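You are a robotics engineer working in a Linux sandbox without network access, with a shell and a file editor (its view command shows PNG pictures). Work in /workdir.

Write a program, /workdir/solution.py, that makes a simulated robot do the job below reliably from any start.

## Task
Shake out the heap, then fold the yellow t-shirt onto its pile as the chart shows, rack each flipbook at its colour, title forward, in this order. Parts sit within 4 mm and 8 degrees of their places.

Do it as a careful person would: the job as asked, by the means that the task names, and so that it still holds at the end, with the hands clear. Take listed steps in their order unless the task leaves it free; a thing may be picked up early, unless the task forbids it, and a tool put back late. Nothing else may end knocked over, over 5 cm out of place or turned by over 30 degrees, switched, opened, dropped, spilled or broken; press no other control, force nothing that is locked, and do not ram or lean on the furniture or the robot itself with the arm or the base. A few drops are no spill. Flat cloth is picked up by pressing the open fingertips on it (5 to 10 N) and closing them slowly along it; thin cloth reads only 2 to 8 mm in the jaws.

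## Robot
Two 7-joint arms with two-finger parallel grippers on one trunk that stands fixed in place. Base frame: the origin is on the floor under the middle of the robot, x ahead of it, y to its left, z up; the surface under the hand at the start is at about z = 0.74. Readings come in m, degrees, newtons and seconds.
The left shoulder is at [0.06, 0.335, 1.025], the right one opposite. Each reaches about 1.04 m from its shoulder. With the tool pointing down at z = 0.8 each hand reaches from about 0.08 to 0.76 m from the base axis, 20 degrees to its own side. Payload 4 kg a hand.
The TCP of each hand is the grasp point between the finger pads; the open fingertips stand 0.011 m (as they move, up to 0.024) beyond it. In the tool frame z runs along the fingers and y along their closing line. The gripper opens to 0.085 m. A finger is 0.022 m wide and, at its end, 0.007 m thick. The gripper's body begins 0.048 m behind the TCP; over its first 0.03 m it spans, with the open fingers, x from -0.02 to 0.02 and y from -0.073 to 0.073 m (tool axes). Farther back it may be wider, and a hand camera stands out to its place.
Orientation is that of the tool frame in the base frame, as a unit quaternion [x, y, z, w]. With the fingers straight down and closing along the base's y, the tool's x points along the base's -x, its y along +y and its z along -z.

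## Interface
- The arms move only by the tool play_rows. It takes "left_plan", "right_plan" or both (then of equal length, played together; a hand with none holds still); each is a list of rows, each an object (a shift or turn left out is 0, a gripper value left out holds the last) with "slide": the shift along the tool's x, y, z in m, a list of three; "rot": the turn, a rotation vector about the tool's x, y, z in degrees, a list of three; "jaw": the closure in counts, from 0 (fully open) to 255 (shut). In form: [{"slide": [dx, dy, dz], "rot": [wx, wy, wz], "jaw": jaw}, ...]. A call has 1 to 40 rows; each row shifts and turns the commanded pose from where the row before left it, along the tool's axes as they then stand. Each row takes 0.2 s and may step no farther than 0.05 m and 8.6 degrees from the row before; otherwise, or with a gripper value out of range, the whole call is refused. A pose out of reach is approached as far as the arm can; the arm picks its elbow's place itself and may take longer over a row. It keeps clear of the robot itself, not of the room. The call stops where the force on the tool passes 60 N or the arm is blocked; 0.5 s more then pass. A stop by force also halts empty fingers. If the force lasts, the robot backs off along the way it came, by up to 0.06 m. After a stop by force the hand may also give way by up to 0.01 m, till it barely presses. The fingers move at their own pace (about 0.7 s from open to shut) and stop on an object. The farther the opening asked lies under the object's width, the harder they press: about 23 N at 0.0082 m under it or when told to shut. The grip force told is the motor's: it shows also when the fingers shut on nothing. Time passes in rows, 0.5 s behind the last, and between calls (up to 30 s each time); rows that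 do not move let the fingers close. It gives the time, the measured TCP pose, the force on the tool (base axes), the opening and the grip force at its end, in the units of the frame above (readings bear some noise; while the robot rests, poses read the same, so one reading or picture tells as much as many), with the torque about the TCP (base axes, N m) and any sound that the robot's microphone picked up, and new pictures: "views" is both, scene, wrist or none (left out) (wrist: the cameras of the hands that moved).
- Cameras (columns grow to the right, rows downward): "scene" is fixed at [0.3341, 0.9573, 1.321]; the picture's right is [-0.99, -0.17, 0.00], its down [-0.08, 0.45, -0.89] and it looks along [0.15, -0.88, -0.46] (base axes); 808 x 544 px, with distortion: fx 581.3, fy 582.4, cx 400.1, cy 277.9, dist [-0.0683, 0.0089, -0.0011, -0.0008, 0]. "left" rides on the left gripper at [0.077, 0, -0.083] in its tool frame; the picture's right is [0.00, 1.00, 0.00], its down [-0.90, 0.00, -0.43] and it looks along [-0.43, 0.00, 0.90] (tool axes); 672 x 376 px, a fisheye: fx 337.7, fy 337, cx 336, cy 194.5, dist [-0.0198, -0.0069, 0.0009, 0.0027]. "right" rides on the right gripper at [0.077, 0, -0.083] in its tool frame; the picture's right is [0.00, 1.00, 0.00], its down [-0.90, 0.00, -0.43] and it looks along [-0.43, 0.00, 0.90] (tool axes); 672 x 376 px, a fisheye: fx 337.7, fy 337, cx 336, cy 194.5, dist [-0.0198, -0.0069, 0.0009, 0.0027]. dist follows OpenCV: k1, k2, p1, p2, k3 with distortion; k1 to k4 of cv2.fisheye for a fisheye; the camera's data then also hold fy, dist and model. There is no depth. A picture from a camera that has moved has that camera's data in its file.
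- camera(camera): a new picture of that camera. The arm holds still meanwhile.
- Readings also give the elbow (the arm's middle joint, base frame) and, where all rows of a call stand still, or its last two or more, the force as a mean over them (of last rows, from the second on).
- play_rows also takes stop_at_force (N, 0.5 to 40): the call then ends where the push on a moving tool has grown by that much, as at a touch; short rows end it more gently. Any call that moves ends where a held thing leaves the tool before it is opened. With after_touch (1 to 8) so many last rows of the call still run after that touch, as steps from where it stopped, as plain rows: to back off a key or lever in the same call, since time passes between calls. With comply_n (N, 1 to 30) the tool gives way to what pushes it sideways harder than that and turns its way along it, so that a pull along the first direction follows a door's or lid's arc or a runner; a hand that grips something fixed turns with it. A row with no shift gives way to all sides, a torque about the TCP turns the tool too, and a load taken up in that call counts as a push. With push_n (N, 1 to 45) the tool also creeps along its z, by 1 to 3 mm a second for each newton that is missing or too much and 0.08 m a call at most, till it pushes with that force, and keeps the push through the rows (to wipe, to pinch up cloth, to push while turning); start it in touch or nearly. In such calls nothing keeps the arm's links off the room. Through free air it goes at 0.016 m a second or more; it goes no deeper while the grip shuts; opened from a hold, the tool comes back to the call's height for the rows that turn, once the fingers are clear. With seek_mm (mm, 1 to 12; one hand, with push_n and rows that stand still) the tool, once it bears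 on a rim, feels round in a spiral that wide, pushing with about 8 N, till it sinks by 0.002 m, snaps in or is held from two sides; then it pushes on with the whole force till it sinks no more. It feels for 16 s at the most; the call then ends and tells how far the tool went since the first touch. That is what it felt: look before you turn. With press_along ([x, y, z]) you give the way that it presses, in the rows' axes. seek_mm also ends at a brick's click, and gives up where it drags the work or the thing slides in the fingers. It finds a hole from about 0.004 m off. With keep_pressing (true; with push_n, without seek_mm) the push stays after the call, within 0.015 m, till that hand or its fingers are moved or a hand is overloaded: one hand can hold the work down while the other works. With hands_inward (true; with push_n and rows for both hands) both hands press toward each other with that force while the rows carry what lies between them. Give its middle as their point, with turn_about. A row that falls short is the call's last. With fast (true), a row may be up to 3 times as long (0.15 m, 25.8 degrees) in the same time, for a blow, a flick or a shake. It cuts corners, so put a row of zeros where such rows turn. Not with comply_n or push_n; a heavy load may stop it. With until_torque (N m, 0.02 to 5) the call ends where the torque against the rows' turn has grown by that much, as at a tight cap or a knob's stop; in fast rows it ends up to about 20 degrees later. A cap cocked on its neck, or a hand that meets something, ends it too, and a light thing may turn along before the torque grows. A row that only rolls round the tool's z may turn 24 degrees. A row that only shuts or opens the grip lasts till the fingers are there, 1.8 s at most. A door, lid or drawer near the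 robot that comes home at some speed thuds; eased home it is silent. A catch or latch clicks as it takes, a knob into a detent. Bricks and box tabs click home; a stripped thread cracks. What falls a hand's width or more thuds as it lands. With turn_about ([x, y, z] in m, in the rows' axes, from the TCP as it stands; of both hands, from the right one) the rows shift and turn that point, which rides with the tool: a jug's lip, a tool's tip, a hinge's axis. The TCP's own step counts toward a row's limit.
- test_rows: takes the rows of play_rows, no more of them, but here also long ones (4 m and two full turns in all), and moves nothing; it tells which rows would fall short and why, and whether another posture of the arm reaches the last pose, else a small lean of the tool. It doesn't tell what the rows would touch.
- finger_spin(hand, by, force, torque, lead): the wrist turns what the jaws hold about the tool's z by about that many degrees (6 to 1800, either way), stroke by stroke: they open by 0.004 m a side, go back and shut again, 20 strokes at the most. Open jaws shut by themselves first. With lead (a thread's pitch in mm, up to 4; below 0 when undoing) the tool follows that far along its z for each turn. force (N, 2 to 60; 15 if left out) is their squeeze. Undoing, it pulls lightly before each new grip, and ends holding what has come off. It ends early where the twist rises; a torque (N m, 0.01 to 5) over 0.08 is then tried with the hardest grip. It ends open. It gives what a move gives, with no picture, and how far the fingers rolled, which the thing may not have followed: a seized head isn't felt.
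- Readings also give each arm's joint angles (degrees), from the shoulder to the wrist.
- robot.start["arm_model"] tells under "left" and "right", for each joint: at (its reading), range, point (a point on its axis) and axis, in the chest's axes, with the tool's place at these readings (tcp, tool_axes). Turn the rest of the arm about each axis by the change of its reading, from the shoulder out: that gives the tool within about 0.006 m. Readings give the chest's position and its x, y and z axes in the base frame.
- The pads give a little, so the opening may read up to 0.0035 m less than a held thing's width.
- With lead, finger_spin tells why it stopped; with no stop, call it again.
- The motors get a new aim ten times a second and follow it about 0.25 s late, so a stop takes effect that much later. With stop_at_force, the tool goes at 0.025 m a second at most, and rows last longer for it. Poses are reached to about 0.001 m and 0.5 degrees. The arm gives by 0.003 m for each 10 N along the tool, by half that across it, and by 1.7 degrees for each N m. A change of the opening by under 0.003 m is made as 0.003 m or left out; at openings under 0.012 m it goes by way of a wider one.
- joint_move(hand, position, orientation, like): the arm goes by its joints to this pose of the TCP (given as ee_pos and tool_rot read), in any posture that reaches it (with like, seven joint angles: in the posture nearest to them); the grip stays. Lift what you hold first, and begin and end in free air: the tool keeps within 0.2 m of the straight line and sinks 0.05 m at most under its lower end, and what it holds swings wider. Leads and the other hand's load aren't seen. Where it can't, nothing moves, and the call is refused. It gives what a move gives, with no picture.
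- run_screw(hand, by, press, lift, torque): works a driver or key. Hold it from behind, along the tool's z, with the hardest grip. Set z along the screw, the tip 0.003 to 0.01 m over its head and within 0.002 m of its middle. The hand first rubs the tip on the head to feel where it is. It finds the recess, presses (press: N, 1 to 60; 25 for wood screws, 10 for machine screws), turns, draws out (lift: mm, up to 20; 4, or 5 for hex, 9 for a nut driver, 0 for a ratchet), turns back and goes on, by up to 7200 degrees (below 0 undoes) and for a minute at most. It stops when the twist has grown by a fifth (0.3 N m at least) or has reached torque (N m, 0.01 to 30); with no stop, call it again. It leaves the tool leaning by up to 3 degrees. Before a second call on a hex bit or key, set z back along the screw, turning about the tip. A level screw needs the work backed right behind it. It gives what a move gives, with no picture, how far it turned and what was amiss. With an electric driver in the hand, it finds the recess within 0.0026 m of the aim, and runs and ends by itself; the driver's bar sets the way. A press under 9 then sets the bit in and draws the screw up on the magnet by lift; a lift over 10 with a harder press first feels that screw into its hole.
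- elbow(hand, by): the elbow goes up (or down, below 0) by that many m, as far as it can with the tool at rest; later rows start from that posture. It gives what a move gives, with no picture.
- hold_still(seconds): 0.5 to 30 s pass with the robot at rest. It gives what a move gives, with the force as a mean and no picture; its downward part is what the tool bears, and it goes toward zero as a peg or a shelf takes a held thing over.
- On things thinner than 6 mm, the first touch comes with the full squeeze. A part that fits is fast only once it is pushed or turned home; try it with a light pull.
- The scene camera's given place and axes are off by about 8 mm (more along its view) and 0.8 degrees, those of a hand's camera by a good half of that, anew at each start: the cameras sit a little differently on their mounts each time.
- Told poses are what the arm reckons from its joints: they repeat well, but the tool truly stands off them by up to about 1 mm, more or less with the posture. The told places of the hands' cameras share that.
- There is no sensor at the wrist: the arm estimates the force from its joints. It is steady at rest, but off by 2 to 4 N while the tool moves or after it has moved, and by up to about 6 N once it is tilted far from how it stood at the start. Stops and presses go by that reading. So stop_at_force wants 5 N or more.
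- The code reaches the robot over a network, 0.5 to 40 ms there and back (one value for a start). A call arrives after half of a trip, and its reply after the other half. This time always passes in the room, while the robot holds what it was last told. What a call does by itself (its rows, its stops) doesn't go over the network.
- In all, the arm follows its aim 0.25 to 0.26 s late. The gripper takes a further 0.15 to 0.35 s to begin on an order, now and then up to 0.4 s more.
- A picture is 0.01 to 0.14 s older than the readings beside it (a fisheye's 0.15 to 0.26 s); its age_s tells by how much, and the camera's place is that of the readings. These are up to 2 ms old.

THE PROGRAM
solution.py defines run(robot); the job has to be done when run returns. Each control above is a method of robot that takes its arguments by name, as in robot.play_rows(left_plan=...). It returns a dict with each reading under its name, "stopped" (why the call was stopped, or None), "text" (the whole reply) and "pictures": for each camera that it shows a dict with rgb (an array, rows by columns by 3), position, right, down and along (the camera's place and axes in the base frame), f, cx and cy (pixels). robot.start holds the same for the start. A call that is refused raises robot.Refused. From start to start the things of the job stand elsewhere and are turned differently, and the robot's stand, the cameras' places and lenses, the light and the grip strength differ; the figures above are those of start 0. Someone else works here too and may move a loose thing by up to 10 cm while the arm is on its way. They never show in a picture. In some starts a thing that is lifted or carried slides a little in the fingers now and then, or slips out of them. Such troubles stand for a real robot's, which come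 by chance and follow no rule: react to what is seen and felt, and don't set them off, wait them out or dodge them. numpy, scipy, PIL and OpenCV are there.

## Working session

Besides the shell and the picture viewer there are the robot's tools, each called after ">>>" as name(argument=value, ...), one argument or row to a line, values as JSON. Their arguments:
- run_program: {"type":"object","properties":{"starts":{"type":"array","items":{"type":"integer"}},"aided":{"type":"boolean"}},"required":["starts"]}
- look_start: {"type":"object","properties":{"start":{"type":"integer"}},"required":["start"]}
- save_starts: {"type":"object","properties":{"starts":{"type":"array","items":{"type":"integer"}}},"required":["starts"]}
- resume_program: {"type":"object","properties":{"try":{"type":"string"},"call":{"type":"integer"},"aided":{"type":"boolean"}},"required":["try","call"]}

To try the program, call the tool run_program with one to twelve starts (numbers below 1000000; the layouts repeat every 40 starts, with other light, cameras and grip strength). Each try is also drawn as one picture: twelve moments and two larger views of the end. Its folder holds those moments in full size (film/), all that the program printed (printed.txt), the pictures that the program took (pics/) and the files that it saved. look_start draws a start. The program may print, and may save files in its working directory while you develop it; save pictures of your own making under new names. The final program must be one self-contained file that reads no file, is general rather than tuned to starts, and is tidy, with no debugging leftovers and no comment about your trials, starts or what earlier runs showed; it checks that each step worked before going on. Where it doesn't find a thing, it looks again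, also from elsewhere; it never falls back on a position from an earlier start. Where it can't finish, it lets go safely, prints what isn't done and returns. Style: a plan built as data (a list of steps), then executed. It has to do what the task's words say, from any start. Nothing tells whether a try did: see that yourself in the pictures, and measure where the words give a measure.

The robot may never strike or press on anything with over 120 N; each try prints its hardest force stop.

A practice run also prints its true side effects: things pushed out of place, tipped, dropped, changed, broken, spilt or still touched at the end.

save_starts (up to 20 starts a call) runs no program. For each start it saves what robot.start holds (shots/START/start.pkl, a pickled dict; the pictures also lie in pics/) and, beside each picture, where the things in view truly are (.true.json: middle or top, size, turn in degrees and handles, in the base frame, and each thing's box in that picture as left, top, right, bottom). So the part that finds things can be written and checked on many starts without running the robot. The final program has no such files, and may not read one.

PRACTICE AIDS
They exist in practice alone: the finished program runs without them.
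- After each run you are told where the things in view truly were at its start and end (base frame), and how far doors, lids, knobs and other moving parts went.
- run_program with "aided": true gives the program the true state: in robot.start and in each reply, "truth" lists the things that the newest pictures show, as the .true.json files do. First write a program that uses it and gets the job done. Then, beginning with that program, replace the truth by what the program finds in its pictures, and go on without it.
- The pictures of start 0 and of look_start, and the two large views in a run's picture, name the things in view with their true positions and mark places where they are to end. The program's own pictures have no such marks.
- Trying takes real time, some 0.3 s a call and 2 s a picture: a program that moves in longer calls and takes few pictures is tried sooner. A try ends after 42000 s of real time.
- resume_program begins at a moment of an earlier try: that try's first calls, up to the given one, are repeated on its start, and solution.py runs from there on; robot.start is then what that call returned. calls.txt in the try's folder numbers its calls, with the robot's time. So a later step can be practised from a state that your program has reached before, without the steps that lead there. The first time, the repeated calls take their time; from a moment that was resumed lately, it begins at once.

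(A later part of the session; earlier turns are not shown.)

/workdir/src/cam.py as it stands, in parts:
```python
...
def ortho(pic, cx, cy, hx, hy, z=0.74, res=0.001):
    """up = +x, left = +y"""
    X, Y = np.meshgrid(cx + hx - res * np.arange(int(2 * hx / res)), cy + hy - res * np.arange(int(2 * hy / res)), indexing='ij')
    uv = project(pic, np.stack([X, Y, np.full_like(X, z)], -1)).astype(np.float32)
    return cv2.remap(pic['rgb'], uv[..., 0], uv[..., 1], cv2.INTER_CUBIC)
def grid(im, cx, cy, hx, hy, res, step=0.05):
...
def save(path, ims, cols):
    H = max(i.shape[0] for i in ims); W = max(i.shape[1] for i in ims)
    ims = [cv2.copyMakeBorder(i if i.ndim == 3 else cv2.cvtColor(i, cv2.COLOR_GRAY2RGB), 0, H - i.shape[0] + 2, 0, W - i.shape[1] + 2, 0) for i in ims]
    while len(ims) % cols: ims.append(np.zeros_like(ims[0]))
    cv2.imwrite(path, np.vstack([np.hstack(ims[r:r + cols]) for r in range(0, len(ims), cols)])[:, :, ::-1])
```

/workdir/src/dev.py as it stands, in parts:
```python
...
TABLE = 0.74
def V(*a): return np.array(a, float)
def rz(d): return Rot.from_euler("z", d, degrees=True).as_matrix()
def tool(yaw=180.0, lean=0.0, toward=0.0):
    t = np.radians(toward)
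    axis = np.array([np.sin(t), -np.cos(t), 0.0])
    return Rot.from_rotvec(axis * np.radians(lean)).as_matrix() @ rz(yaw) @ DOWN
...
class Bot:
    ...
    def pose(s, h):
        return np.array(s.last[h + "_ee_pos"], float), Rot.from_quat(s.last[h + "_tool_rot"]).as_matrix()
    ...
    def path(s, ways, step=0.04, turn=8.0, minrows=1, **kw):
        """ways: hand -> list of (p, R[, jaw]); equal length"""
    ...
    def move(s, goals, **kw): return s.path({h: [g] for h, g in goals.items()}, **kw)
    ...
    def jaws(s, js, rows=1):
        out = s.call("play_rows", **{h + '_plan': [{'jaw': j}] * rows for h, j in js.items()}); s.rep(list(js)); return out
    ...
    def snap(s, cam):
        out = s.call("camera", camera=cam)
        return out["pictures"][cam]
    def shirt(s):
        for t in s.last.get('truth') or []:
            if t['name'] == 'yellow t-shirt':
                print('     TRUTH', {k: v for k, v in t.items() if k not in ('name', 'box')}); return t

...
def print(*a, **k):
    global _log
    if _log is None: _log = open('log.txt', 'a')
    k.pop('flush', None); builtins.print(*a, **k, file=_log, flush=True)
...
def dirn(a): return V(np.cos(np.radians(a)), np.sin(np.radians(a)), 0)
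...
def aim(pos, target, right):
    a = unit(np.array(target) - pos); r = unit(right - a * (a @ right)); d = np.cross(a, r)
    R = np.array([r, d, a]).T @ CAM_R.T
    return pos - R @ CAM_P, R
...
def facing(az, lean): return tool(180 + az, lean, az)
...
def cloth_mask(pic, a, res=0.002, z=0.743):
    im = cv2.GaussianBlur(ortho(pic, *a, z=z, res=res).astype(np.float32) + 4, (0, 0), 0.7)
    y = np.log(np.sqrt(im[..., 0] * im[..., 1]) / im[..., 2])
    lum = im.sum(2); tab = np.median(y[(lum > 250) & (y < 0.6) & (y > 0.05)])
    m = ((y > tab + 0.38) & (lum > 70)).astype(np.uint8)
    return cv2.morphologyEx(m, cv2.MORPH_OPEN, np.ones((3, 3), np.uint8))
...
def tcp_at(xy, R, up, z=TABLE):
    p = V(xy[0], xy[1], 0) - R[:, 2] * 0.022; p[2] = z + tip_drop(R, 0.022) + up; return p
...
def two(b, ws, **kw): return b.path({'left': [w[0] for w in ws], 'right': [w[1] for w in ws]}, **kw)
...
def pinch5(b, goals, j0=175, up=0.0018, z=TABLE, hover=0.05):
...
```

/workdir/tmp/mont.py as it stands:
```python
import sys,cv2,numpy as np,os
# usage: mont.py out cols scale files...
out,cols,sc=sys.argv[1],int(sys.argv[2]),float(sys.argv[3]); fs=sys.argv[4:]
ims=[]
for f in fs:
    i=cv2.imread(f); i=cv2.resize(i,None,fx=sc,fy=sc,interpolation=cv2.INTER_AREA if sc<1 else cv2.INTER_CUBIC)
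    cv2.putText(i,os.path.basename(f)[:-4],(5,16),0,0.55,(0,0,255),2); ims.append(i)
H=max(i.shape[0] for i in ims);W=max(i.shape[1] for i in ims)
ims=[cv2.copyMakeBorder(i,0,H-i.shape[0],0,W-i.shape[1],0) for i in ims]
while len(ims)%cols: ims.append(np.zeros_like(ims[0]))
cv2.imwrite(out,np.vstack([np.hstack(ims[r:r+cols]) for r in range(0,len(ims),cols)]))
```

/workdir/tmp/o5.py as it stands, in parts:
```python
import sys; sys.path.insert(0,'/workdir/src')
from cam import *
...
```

View /workdir/tmp/m.png

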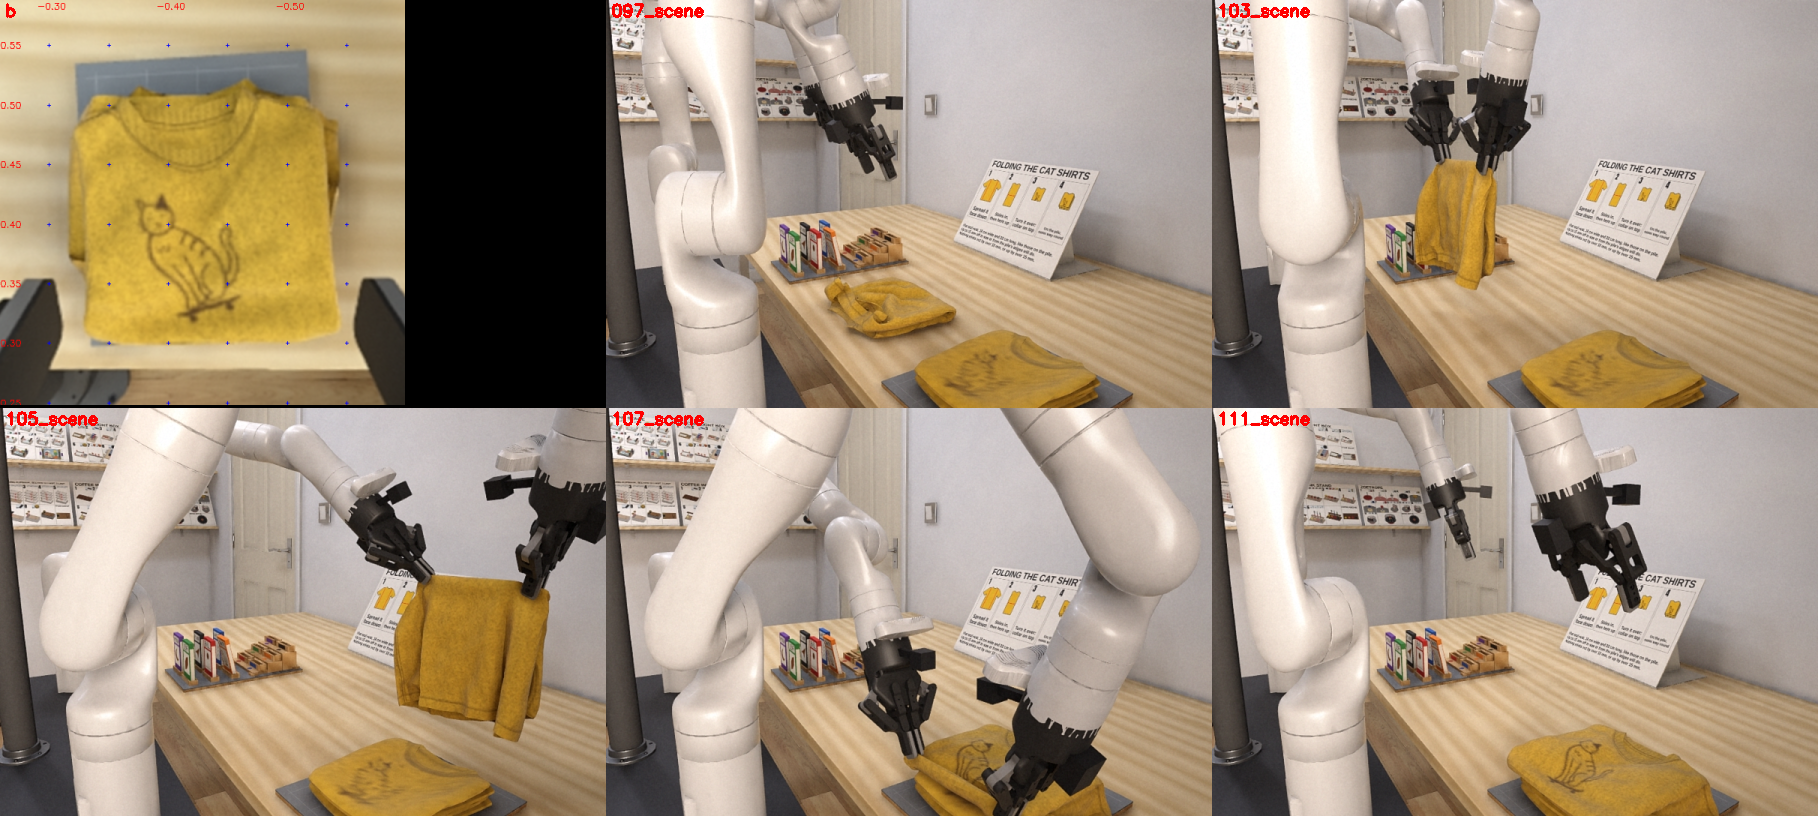

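```bash
cd /workdir
cat > solution.py <<'E'
import sys; sys.path.insert(0,'/workdir/src')
from dev import *
from dev import print
import cam
W = V(0.52, -0.08, TABLE); cy = -0.080
def E(a, d): return Rot.from_euler(a, d, degrees=True).as_matrix()
def watch(b, h, name, c=W, z=0.75, hw=0.27):
    pic = b.snap(h); b.shirt(); a = (c[0], c[1], hw, hw)
    cam.save(name + '.png', [cam.grid(ortho(pic, *a, z=z, res=hw / 250), *a, hw / 250, 0.05)], 1)
    m = cloth_mask(pic, (c[0], c[1], 0.26, 0.22), z=0.75)
    cs = cv2.findContours(m, cv2.RETR_EXTERNAL, cv2.CHAIN_APPROX_NONE)[0]; o = max(cs, key=cv2.contourArea)[:, 0]
    return np.stack([c[0] + 0.26 - o[:, 1] * 0.002, c[1] + 0.22 - o[:, 0] * 0.002], 1)
def edge(o, x, sg): return (sg * (o[np.abs(o[:, 0] - x) < 0.012, 1] - cy)).max()
def perch(h):
    sg = 1 if h == 'left' else -1
    return aim(V(W[0] - 0.05, W[1] + sg * 0.26, TABLE + 0.5), V(W[0] - 0.02, W[1], TABLE), V(0, -1, 0))
def fold(b, h, x, u0, u1, sg, lean, height, up=0.0018):
    R = facing(0, lean); g = V(x, cy + sg * u0, TABLE)
    b.move({h: (tcp_at(g, R, 0.12), R, 175)}, step=0.12, turn=20, fast=True)
    if not pinch5(b, {h: (g, R)}, up=up): return
    ways = []
    for th in (30, 60, 90, 120, 150, 180):
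        t = np.radians(th); y = cy + sg * ((u0 + u1) / 2 + (u0 - u1) / 2 * np.cos(t))
        Rk = E('x', sg * 10 * th / 180) @ R
        ways.append((tcp_at((x, y), Rk, height * np.sin(t) + 0.018 * th / 180), Rk))
    b.path({h: ways}, step=0.045)
    b.snap(h)
    b.jaws({h: 185})
    p, R = b.pose(h)
    b.path({h: [(p + V(0, -sg * 0.02, 0.015), R), (p + V(0, -sg * 0.02, 0.1), R), (p + V(0, sg * 0.14, 0.2), facing(0, lean))]}, step=0.1, turn=16, fast=True)
def run(robot):
    b = Bot(robot); print('wall', time.time())
    for h, o_, sg, y0, u1 in (('left', 'right', 1, 0.102, 0.022), ('right', 'left', -1, -0.269, 0.0)):
        b.move({o_: (*perch(o_), 0)}, step=0.12, turn=20, fast=True)
        fold(b, h, 0.435, sg * (y0 - cy), u1, sg, 3, 0.07)
        o = watch(b, o_, 'a' + h)
        ue = edge(o, 0.705, sg); print('edges', [round(edge(o, x, sg), 3) for x in (0.36, 0.43, 0.53, 0.62, 0.705)])
        uf = min(2 * ue - 0.153 + 0.008, ue - 0.008)
        fold(b, h, 0.708, uf, 0.012, sg, 20, 0.025, 0.003)
        o = watch(b, o_, 'b' + h); print('edges', [round(edge(o, x, sg), 3) for x in (0.36, 0.43, 0.53, 0.62, 0.705)])
    xh = o[np.abs(o[:, 1] - cy) < 0.07, 0].max() - 0.009
    def ori(sg, az, lean, toward): return tool(180 + sg * az, lean, sg * toward)
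    goals = {h: (V(xh - 0.004, cy + sg * (edge(o, xh - 0.015, sg) - 0.014), TABLE), ori(sg, -45, 28, -45)) for h, sg in (('left', 1), ('right', -1))}
    b.move({h: (tcp_at(g, R, 0.12), R, 160) for h, (g, R) in goals.items()}, step=0.12, turn=20, fast=True)
    if not pinch5(b, goals, j0=160, up=0.003): return
    x0, x1 = xh - 0.004, 0.385; r = (x0 - x1) / 2; ws = []
    for th in (25, 50, 75, 100, 125, 150, 165, 180):
        t = np.radians(th); f = th / 180; x = (x0 + x1) / 2 + r * np.cos(t); z = 0.8 * r * np.sin(t) + 0.03 * f
        ws.append([(tcp_at((x, goals[h][0][1]), ori(sg, -45 - 75 * f, 28, -45 - 40 * min(1, 1.5 * f)), z), ori(sg, -45 - 75 * f, 28, -45 - 40 * min(1, 1.5 * f))) for h, sg in (('left', 1), ('right', -1))])
    two(b, ws, step=0.048, turn=8.4)
    b.snap('scene')
    b.jaws({'left': 185, 'right': 185})
    va = aim(V(0.42, cy - 0.02, TABLE + 0.40), V(0.42, cy, TABLE), V(0, -1, 0))
    up = lambda h, d: (b.pose(h)[0] + d, b.pose(h)[1])
    b.path({'left': [up('left', V(-0.02, 0.01, 0.02)), up('left', V(-0.02, 0.1, 0.14)), (V(0.45, 0.26, 1.08), facing(-40, 20))], 'right': [up('right', V(-0.02, -0.01, 0.02)), up('right', V(-0.02, -0.02, 0.14)), (*va, 0)]}, step=0.12, turn=20, fast=True)
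    o = watch(b, 'right', 'c', V(0.42, cy), 0.76, 0.17); b.snap('scene')
    def ori(sg, side, fwd, yaw=0): return rz(yaw) @ E('y', -fwd) @ E('x', -sg * side) @ facing(-sg * 90, 0)
    xf = o[:, 0].max(); G = []
    for sg in (1, -1):
        y = cy + sg * (edge(o, xf - 0.035, sg) - 0.026); G.append(V(o[np.abs(o[:, 1] - y) < 0.01, 0].max() - 0.011, y, TABLE))
    gl, gr = G; print('corners', gl, gr)
    Rl, Rr = ori(1, 28, 0), ori(-1, 24, 0)
    two(b, [((tcp_at(gl, Rl, 0.14), Rl, 140), (tcp_at(gr, Rr, 0.14), Rr, 140))], step=0.12, turn=20, fast=True)
    two(b, [((tcp_at(gl, Rl, 0.03), Rl), (tcp_at(gr, Rr, 0.03), Rr)), ((tcp_at(gl, Rl, 0.004), Rl), (tcp_at(gr, Rr, 0.004), Rr))], step=0.04)
    b.jaws({'left': 255, 'right': 255})
    half = np.linalg.norm(gl - gr) / 2 + 0.001; C = (gl + gr) / 2
    def both(c, z, yaw, sl=28, fwd=0):
        n = dirn(yaw + 90); A, B = ori(1, sl, fwd, yaw), ori(-1, 24, fwd, yaw)
        return (tcp_at(c + half * n, A, z), A), (tcp_at(c - half * n, B, z), B)
    P = V(0.418, -0.429, 0.791); ax = dirn(5); H = 0.051
    two(b, [both(C - V(0.03, 0, 0), 0.08, 2), both(C - V(0.10, 0, 0), 0.17, 2), both(C - V(0.13, 0, 0), 0.29, 2)] + [both(P + 0.14 * ax, 0.30, 5, 45, 20)] * 2, step=0.045)
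    b.snap('scene'); b.shirt()
    two(b, [both(P + 0.14 * ax, H + 0.21, 5, 45, 20), both(P + 0.09 * ax, H + 0.155, 5, 40, 15), both(P - 0.05 * ax, H + 0.045, 5, 30, 5), both(P - 0.094 * ax, H + 0.014, 5)], step=0.035)
    b.jaws({'left': 160, 'right': 160})
    va = aim(P + V(0, 0, 0.36), P, V(0, -1, 0))
    b.path({'left': [up('left', V(-0.005, 0.04, 0.08)), (V(0.42, 0.05, 1.08), facing(-30, 20))], 'right': [up('right', V(-0.005, -0.03, 0.08)), (*va, 0)]}, step=0.1, turn=20, fast=True)
    watch(b, 'right', 'd', P, 0.81, 0.17); b.snap('scene')
    print('wall', time.time())
E
python -c "import ast;ast.parse(open('solution.py').read())"
```

```text
(no output)
```

>>> resume_program(
  try="009_start47",
  call=31,
  aided=true,
)

```text
start 47: the program ran to its end; ended at 159 s after 53 calls; force stops 0; side effects: none; picture: runs/019_start47/film.png
truly, at the start (base frame, m): yellow t-shirt middle [0.723, -0.424, 0.774], its own corners (two of the hem, then the upper outer ends) [[0.791, -0.438, 0.742], [0.736, -0.426, 0.741], [0.716, -0.326, 0.741], [0.763, -0.516, 0.745]], the middle of its top edge [0.635, -0.398, 0.742], 21% lying open; pocket flipbook middle [0.365, 0.213, 0.801], turned -90.0 degrees; pocket flipbook middle [0.42, 0.297, 0.801], turned -90.0 degrees; pocket flipbook middle [0.31, 0.213, 0.801], turned -90.0 degrees; pocket flipbook middle [0.42, 0.213, 0.801], turned -90.0 degrees; pocket flipbook middle [0.31, 0.297, 0.801], turned -90.0 degrees; pocket flipbook middle [0.365, 0.297, 0.801], turned -90.0 degrees; sales rack middle [0.533, 0.255, 0.781], turned -90.0 degrees; sales rack board middle [0.445, 0.255, 0.75], turned -90.0 degrees; folded yellow t-shirt middle [0.418, -0.429, 0.78], turned -85.0 degrees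; folded yellow t-shirt middle [0.43, -0.422, 0.759], turned -88.0 degrees; shirt pile board middle [0.423, -0.424, 0.744], turned -87.0 degrees
truly, at the end (base frame, m): yellow t-shirt middle [0.577, -0.4, 0.773], its own corners (two of the hem, then the upper outer ends) [[0.515, -0.345, 0.783], [0.565, -0.501, 0.772], [0.539, -0.44, 0.757], [0.535, -0.357, 0.75]], the middle of its top edge [0.598, -0.48, 0.742], 22% lying open; pocket flipbook middle [0.365, 0.213, 0.801], turned -90.0 degrees; pocket flipbook middle [0.42, 0.297, 0.801], turned -90.0 degrees; pocket flipbook middle [0.31, 0.213, 0.801], turned -90.0 degrees; pocket flipbook middle [0.411, 0.213, 0.801], turned -90.0 degrees; pocket flipbook middle [0.31, 0.297, 0.801], turned -90.0 degrees; pocket flipbook middle [0.365, 0.297, 0.801], turned -90.0 degrees; folded yellow t-shirt middle [0.418, -0.429, 0.78], turned -85.0 degrees; folded yellow t-shirt middle [0.43, -0.422, 0.759], turned -88.0 degrees; shirt pile board middle [0.423, -0.424, 0.744], turned -87.0 degrees
```

```bash
cd /workdir; r=019; cat runs/${r}_start47/log.txt | cut -c1-300 | grep -E "TRUTH|op 0.00|wall|edges|corners|reach|meet" | sed 's/ q \[.*//; s/.*top_z/top_z/'; python tmp/mont.py tmp/m.png 4 0.7 runs/${r}_start47/{aleft,bleft,aright,bright,c,d}.png runs/${r}_start47/pics/*scene.png
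```

```text
wall 1798737050.051585
     left [0.4348 0.0998 0.7685] F [-0.7, -0.9, 9.4] op 0.0041 22.3
     left [ 0.4332 -0.0605  0.776 ] F [1.9, -0.1, 0.7] op 0.0036 23.0
top_z': 0.776, 'own_corners': [[0.707, 0.068, 0.742], [0.731, -0.236, 0.751], [0.418, -0.236, 0.741], [0.432, -0.023, 0.758]], 'lies_open': 0.74, 'ne
edges [np.float64(0.088), np.float64(0.086), np.float64(0.086), np.float64(0.11), np.float64(0.144)]
     left [0.7005 0.0543 0.7681] F [-0.3, -1.2, 3.2] op 0.0032 22.8
     left [ 0.7017 -0.0697  0.7797] F [-1.0, 0.8, 0.6] op 0.0032 23.0
top_z': 0.776, 'own_corners': [[0.7, -0.073, 0.749], [0.731, -0.236, 0.751], [0.418, -0.236, 0.741], [0.433, -0.022, 0.758]], 'lies_open': 0.7, 'nec
edges [np.float64(0.088), np.float64(0.088), np.float64(0.088), np.float64(0.084), np.float64(0.07)]
     right [ 0.4349 -0.2683  0.7675] F [-0.9, 2.1, 9.7] op 0.0024 23.1
     right [ 0.4322 -0.0767  0.7758] F [-1.0, -0.8, 1.2] op 0.0024 23.2
top_z': 0.776, 'own_corners': [[0.7, -0.073, 0.749], [0.701, -0.232, 0.75], [0.432, -0.101, 0.77], [0.428, -0.021, 0.755]], 'lies_open': 0.55, 'nec
edges [np.float64(0.092), np.float64(0.09), np.float64(0.094), np.float64(0.112), np.float64(0.148)]
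     right [ 0.7008 -0.2194  0.7678] F [0.2, 1.5, 3.2] op 0.0027 22.7
     right [ 0.7008 -0.0889  0.7808] F [-1.0, -0.5, 1.6] op 0.0027 23.1
top_z': 0.775, 'own_corners': [[0.705, -0.068, 0.749], [0.703, -0.091, 0.76], [0.432, -0.101, 0.77], [0.428, -0.021, 0.755]], 'lies_open': 0.51, 'n
edges [np.float64(0.092), np.float64(0.09), np.float64(0.092), np.float64(0.09), np.float64(0.076)]
     left [ 0.716  -0.0145  0.77  ] F [0.6, -1.6, 4.9] op 0.0024 22.9
     right [ 0.7158 -0.1484  0.7699] F [0.9, 1.1, 5.4] op 0.0024 22.3
     left [ 0.3845 -0.0077  0.7933] F [0.9, -0.2, 0.2] op 0.0024 22.5
     right [ 0.386  -0.1549  0.7933] F [1.5, 0.0, 0.1] op 0.0024 23.0
top_z': 0.785, 'own_corners': [[0.372, -0.025, 0.753], [0.384, -0.107, 0.757], [0.435, -0.1, 0.769], [0.43, -0.019, 0.75]], 'lies_open': 0.3, 'neck'
corners [ 0.537 -0.01   0.74 ] [ 0.531 -0.158  0.74 ]
     left [ 0.5372 -0.0011  0.7735] F [-2.3, -0.2, 12.0] op 0.0065 22.7
     right [ 0.5316 -0.1676  0.7711] F [0.7, -2.1, 6.3] op 0.0071 22.8
47 play_rows t 155.5 real 129.8  {'right hand out of reach, approached as far as the arm can': 'row 17 (row 17: joint 1, 6 at its end (1 is at the shoulder); short by 0.041 m and 2.0 degrees)'}
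     left [ 0.5458 -0.3269  1.0556] F [0.3, 0.5, 0.8] op 0.006 22.9
     right [ 0.5419 -0.4624  1.06  ] F [1.0, -0.5, 1.4] op 0.0068 23.0
top_z': 1.061, 'own_corners': [[0.544, -0.333, 0.873], [0.55, -0.437, 0.88], [0.53, -0.401, 0.893], [0.546, -0.337, 0.903]], 'lies_open': 0.1, 'n
49 play_rows t 157.1 real 35.0  {'right hand out of reach, approached as far as the arm can': 'row 1 (row 1: joint 1, 6 at its end (1 is at the shoulder); short by 0.025 m and 1.0 degrees)'}
     left [ 0.5455 -0.3276  1.0375] F [0.9, 0.3, 1.4] op 0.0056 22.3
     right [ 0.5422 -0.4635  1.0582] F [0.8, 0.1, 1.6] op 0.0068 22.9
51 play_rows t 158.9 real 10.1  {'right hand out of reach, approached as far as the arm can': 'row 1 (row 1: joint 1, 6 at its end (1 is at the shoulder); short by 0.08 m and 0.0 degrees)'}
top_z': 0.821, 'own_corners': [[0.515, -0.345, 0.783], [0.565, -0.501, 0.772], [0.539, -0.44, 0.757], [0.535, -0.357, 0.75]], 'lies_open': 0.22, 'ne
wall 1798738353.3981204
```

View /workdir/tmp/m.png

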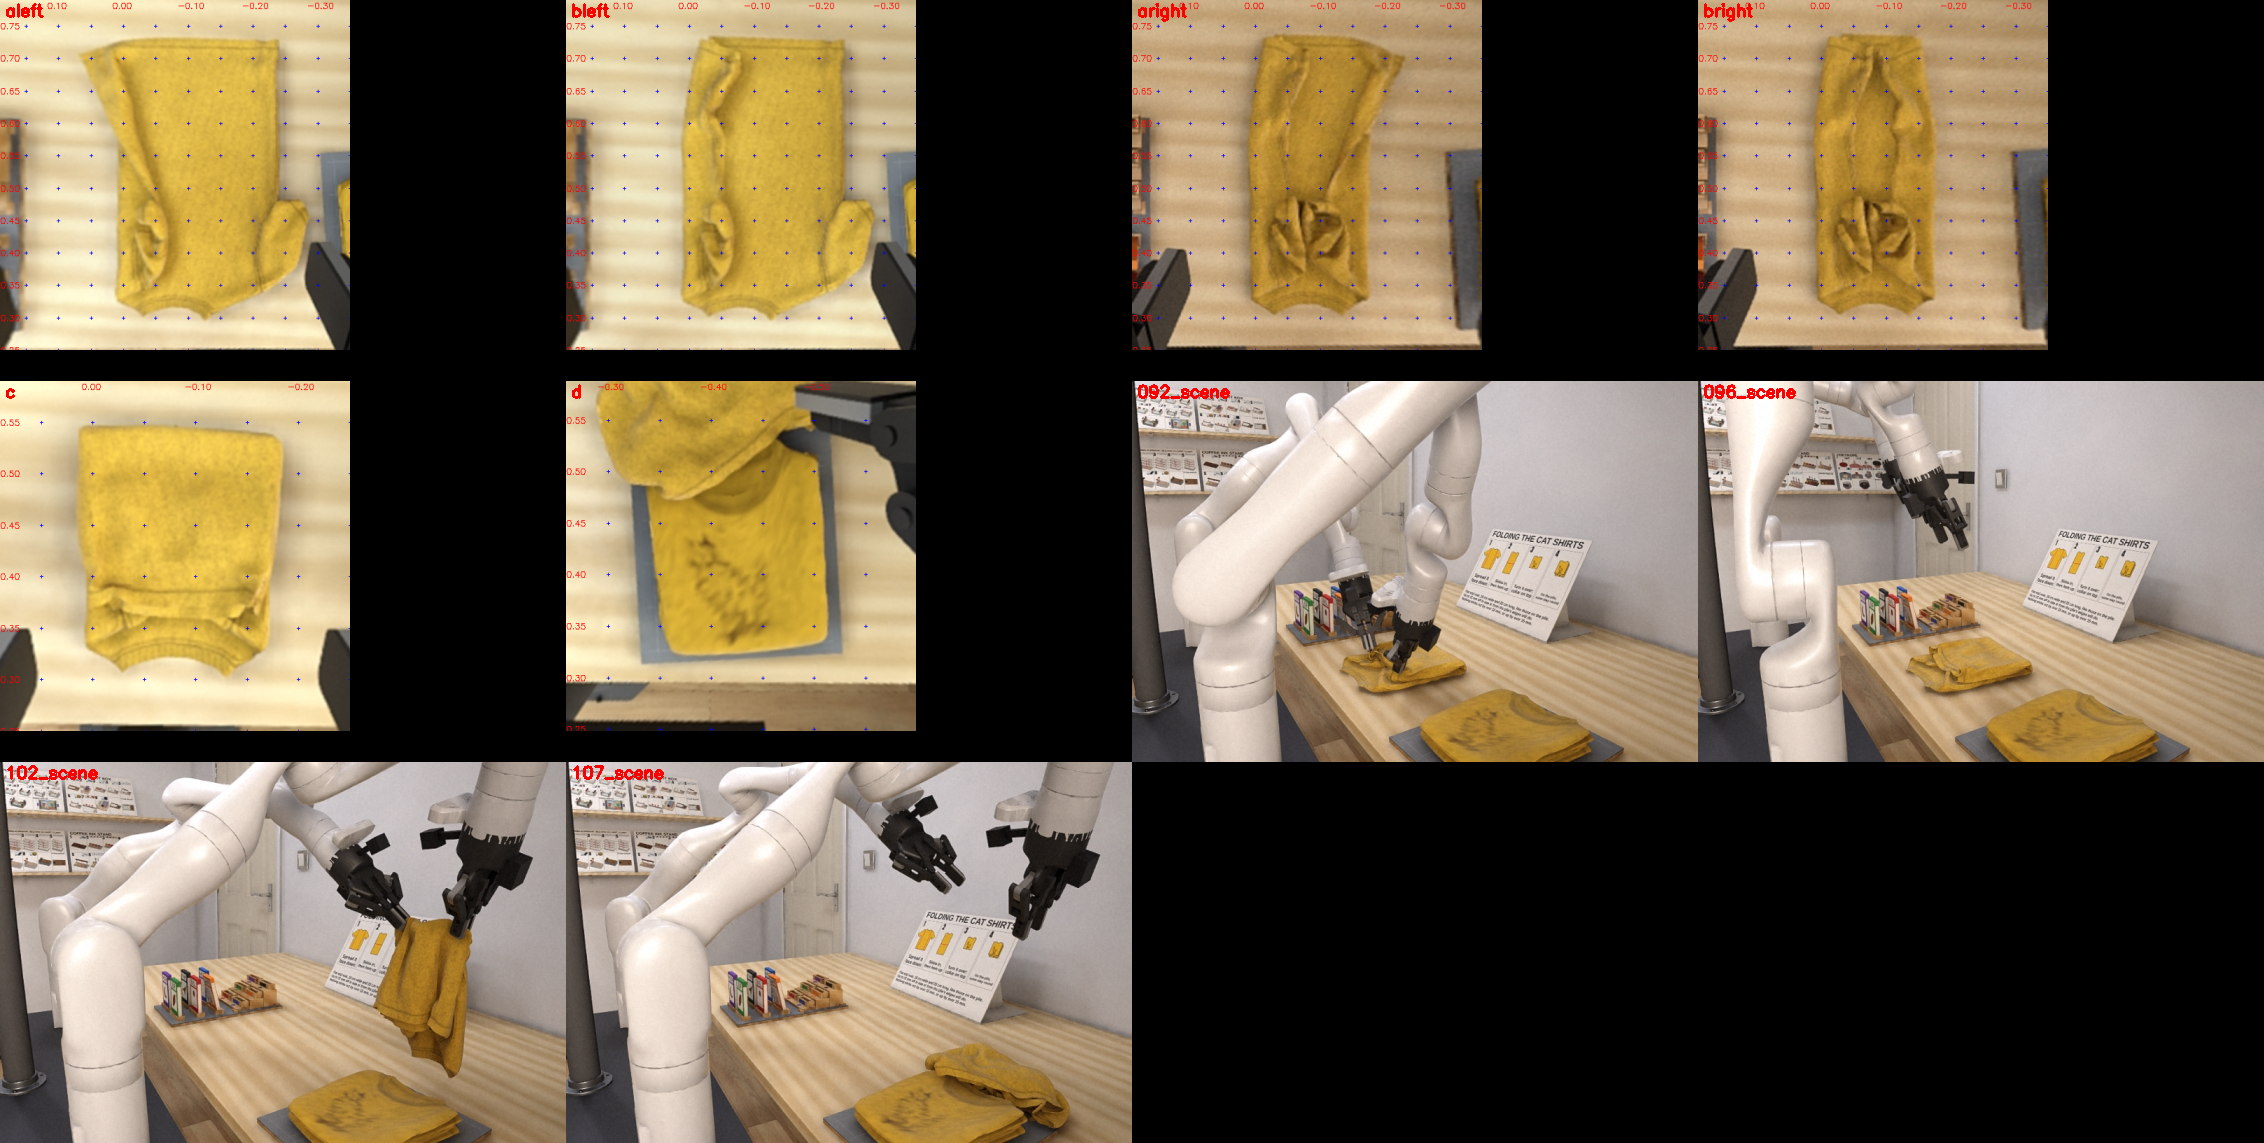

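```bash
cd /workdir; ls; ls runs
```

```text
pics
runs
shots
solution.py
src
start0
tmp
002_start1
004_start0
005_start0
006_start1
006_start18
006_start37
006_start4
006_start7
006_start8
007_start0
007_start39
007_start4
007_start7
007_start8
008_start32
008_start39
008_start46
008_start47
008_start6
008_start7
008_start79
008_start87
009_start47
010_start47
011_start47
012_start47
013_start47
014_start47
015_start47
016_start47
017_start47
018_start47
019_start47
```

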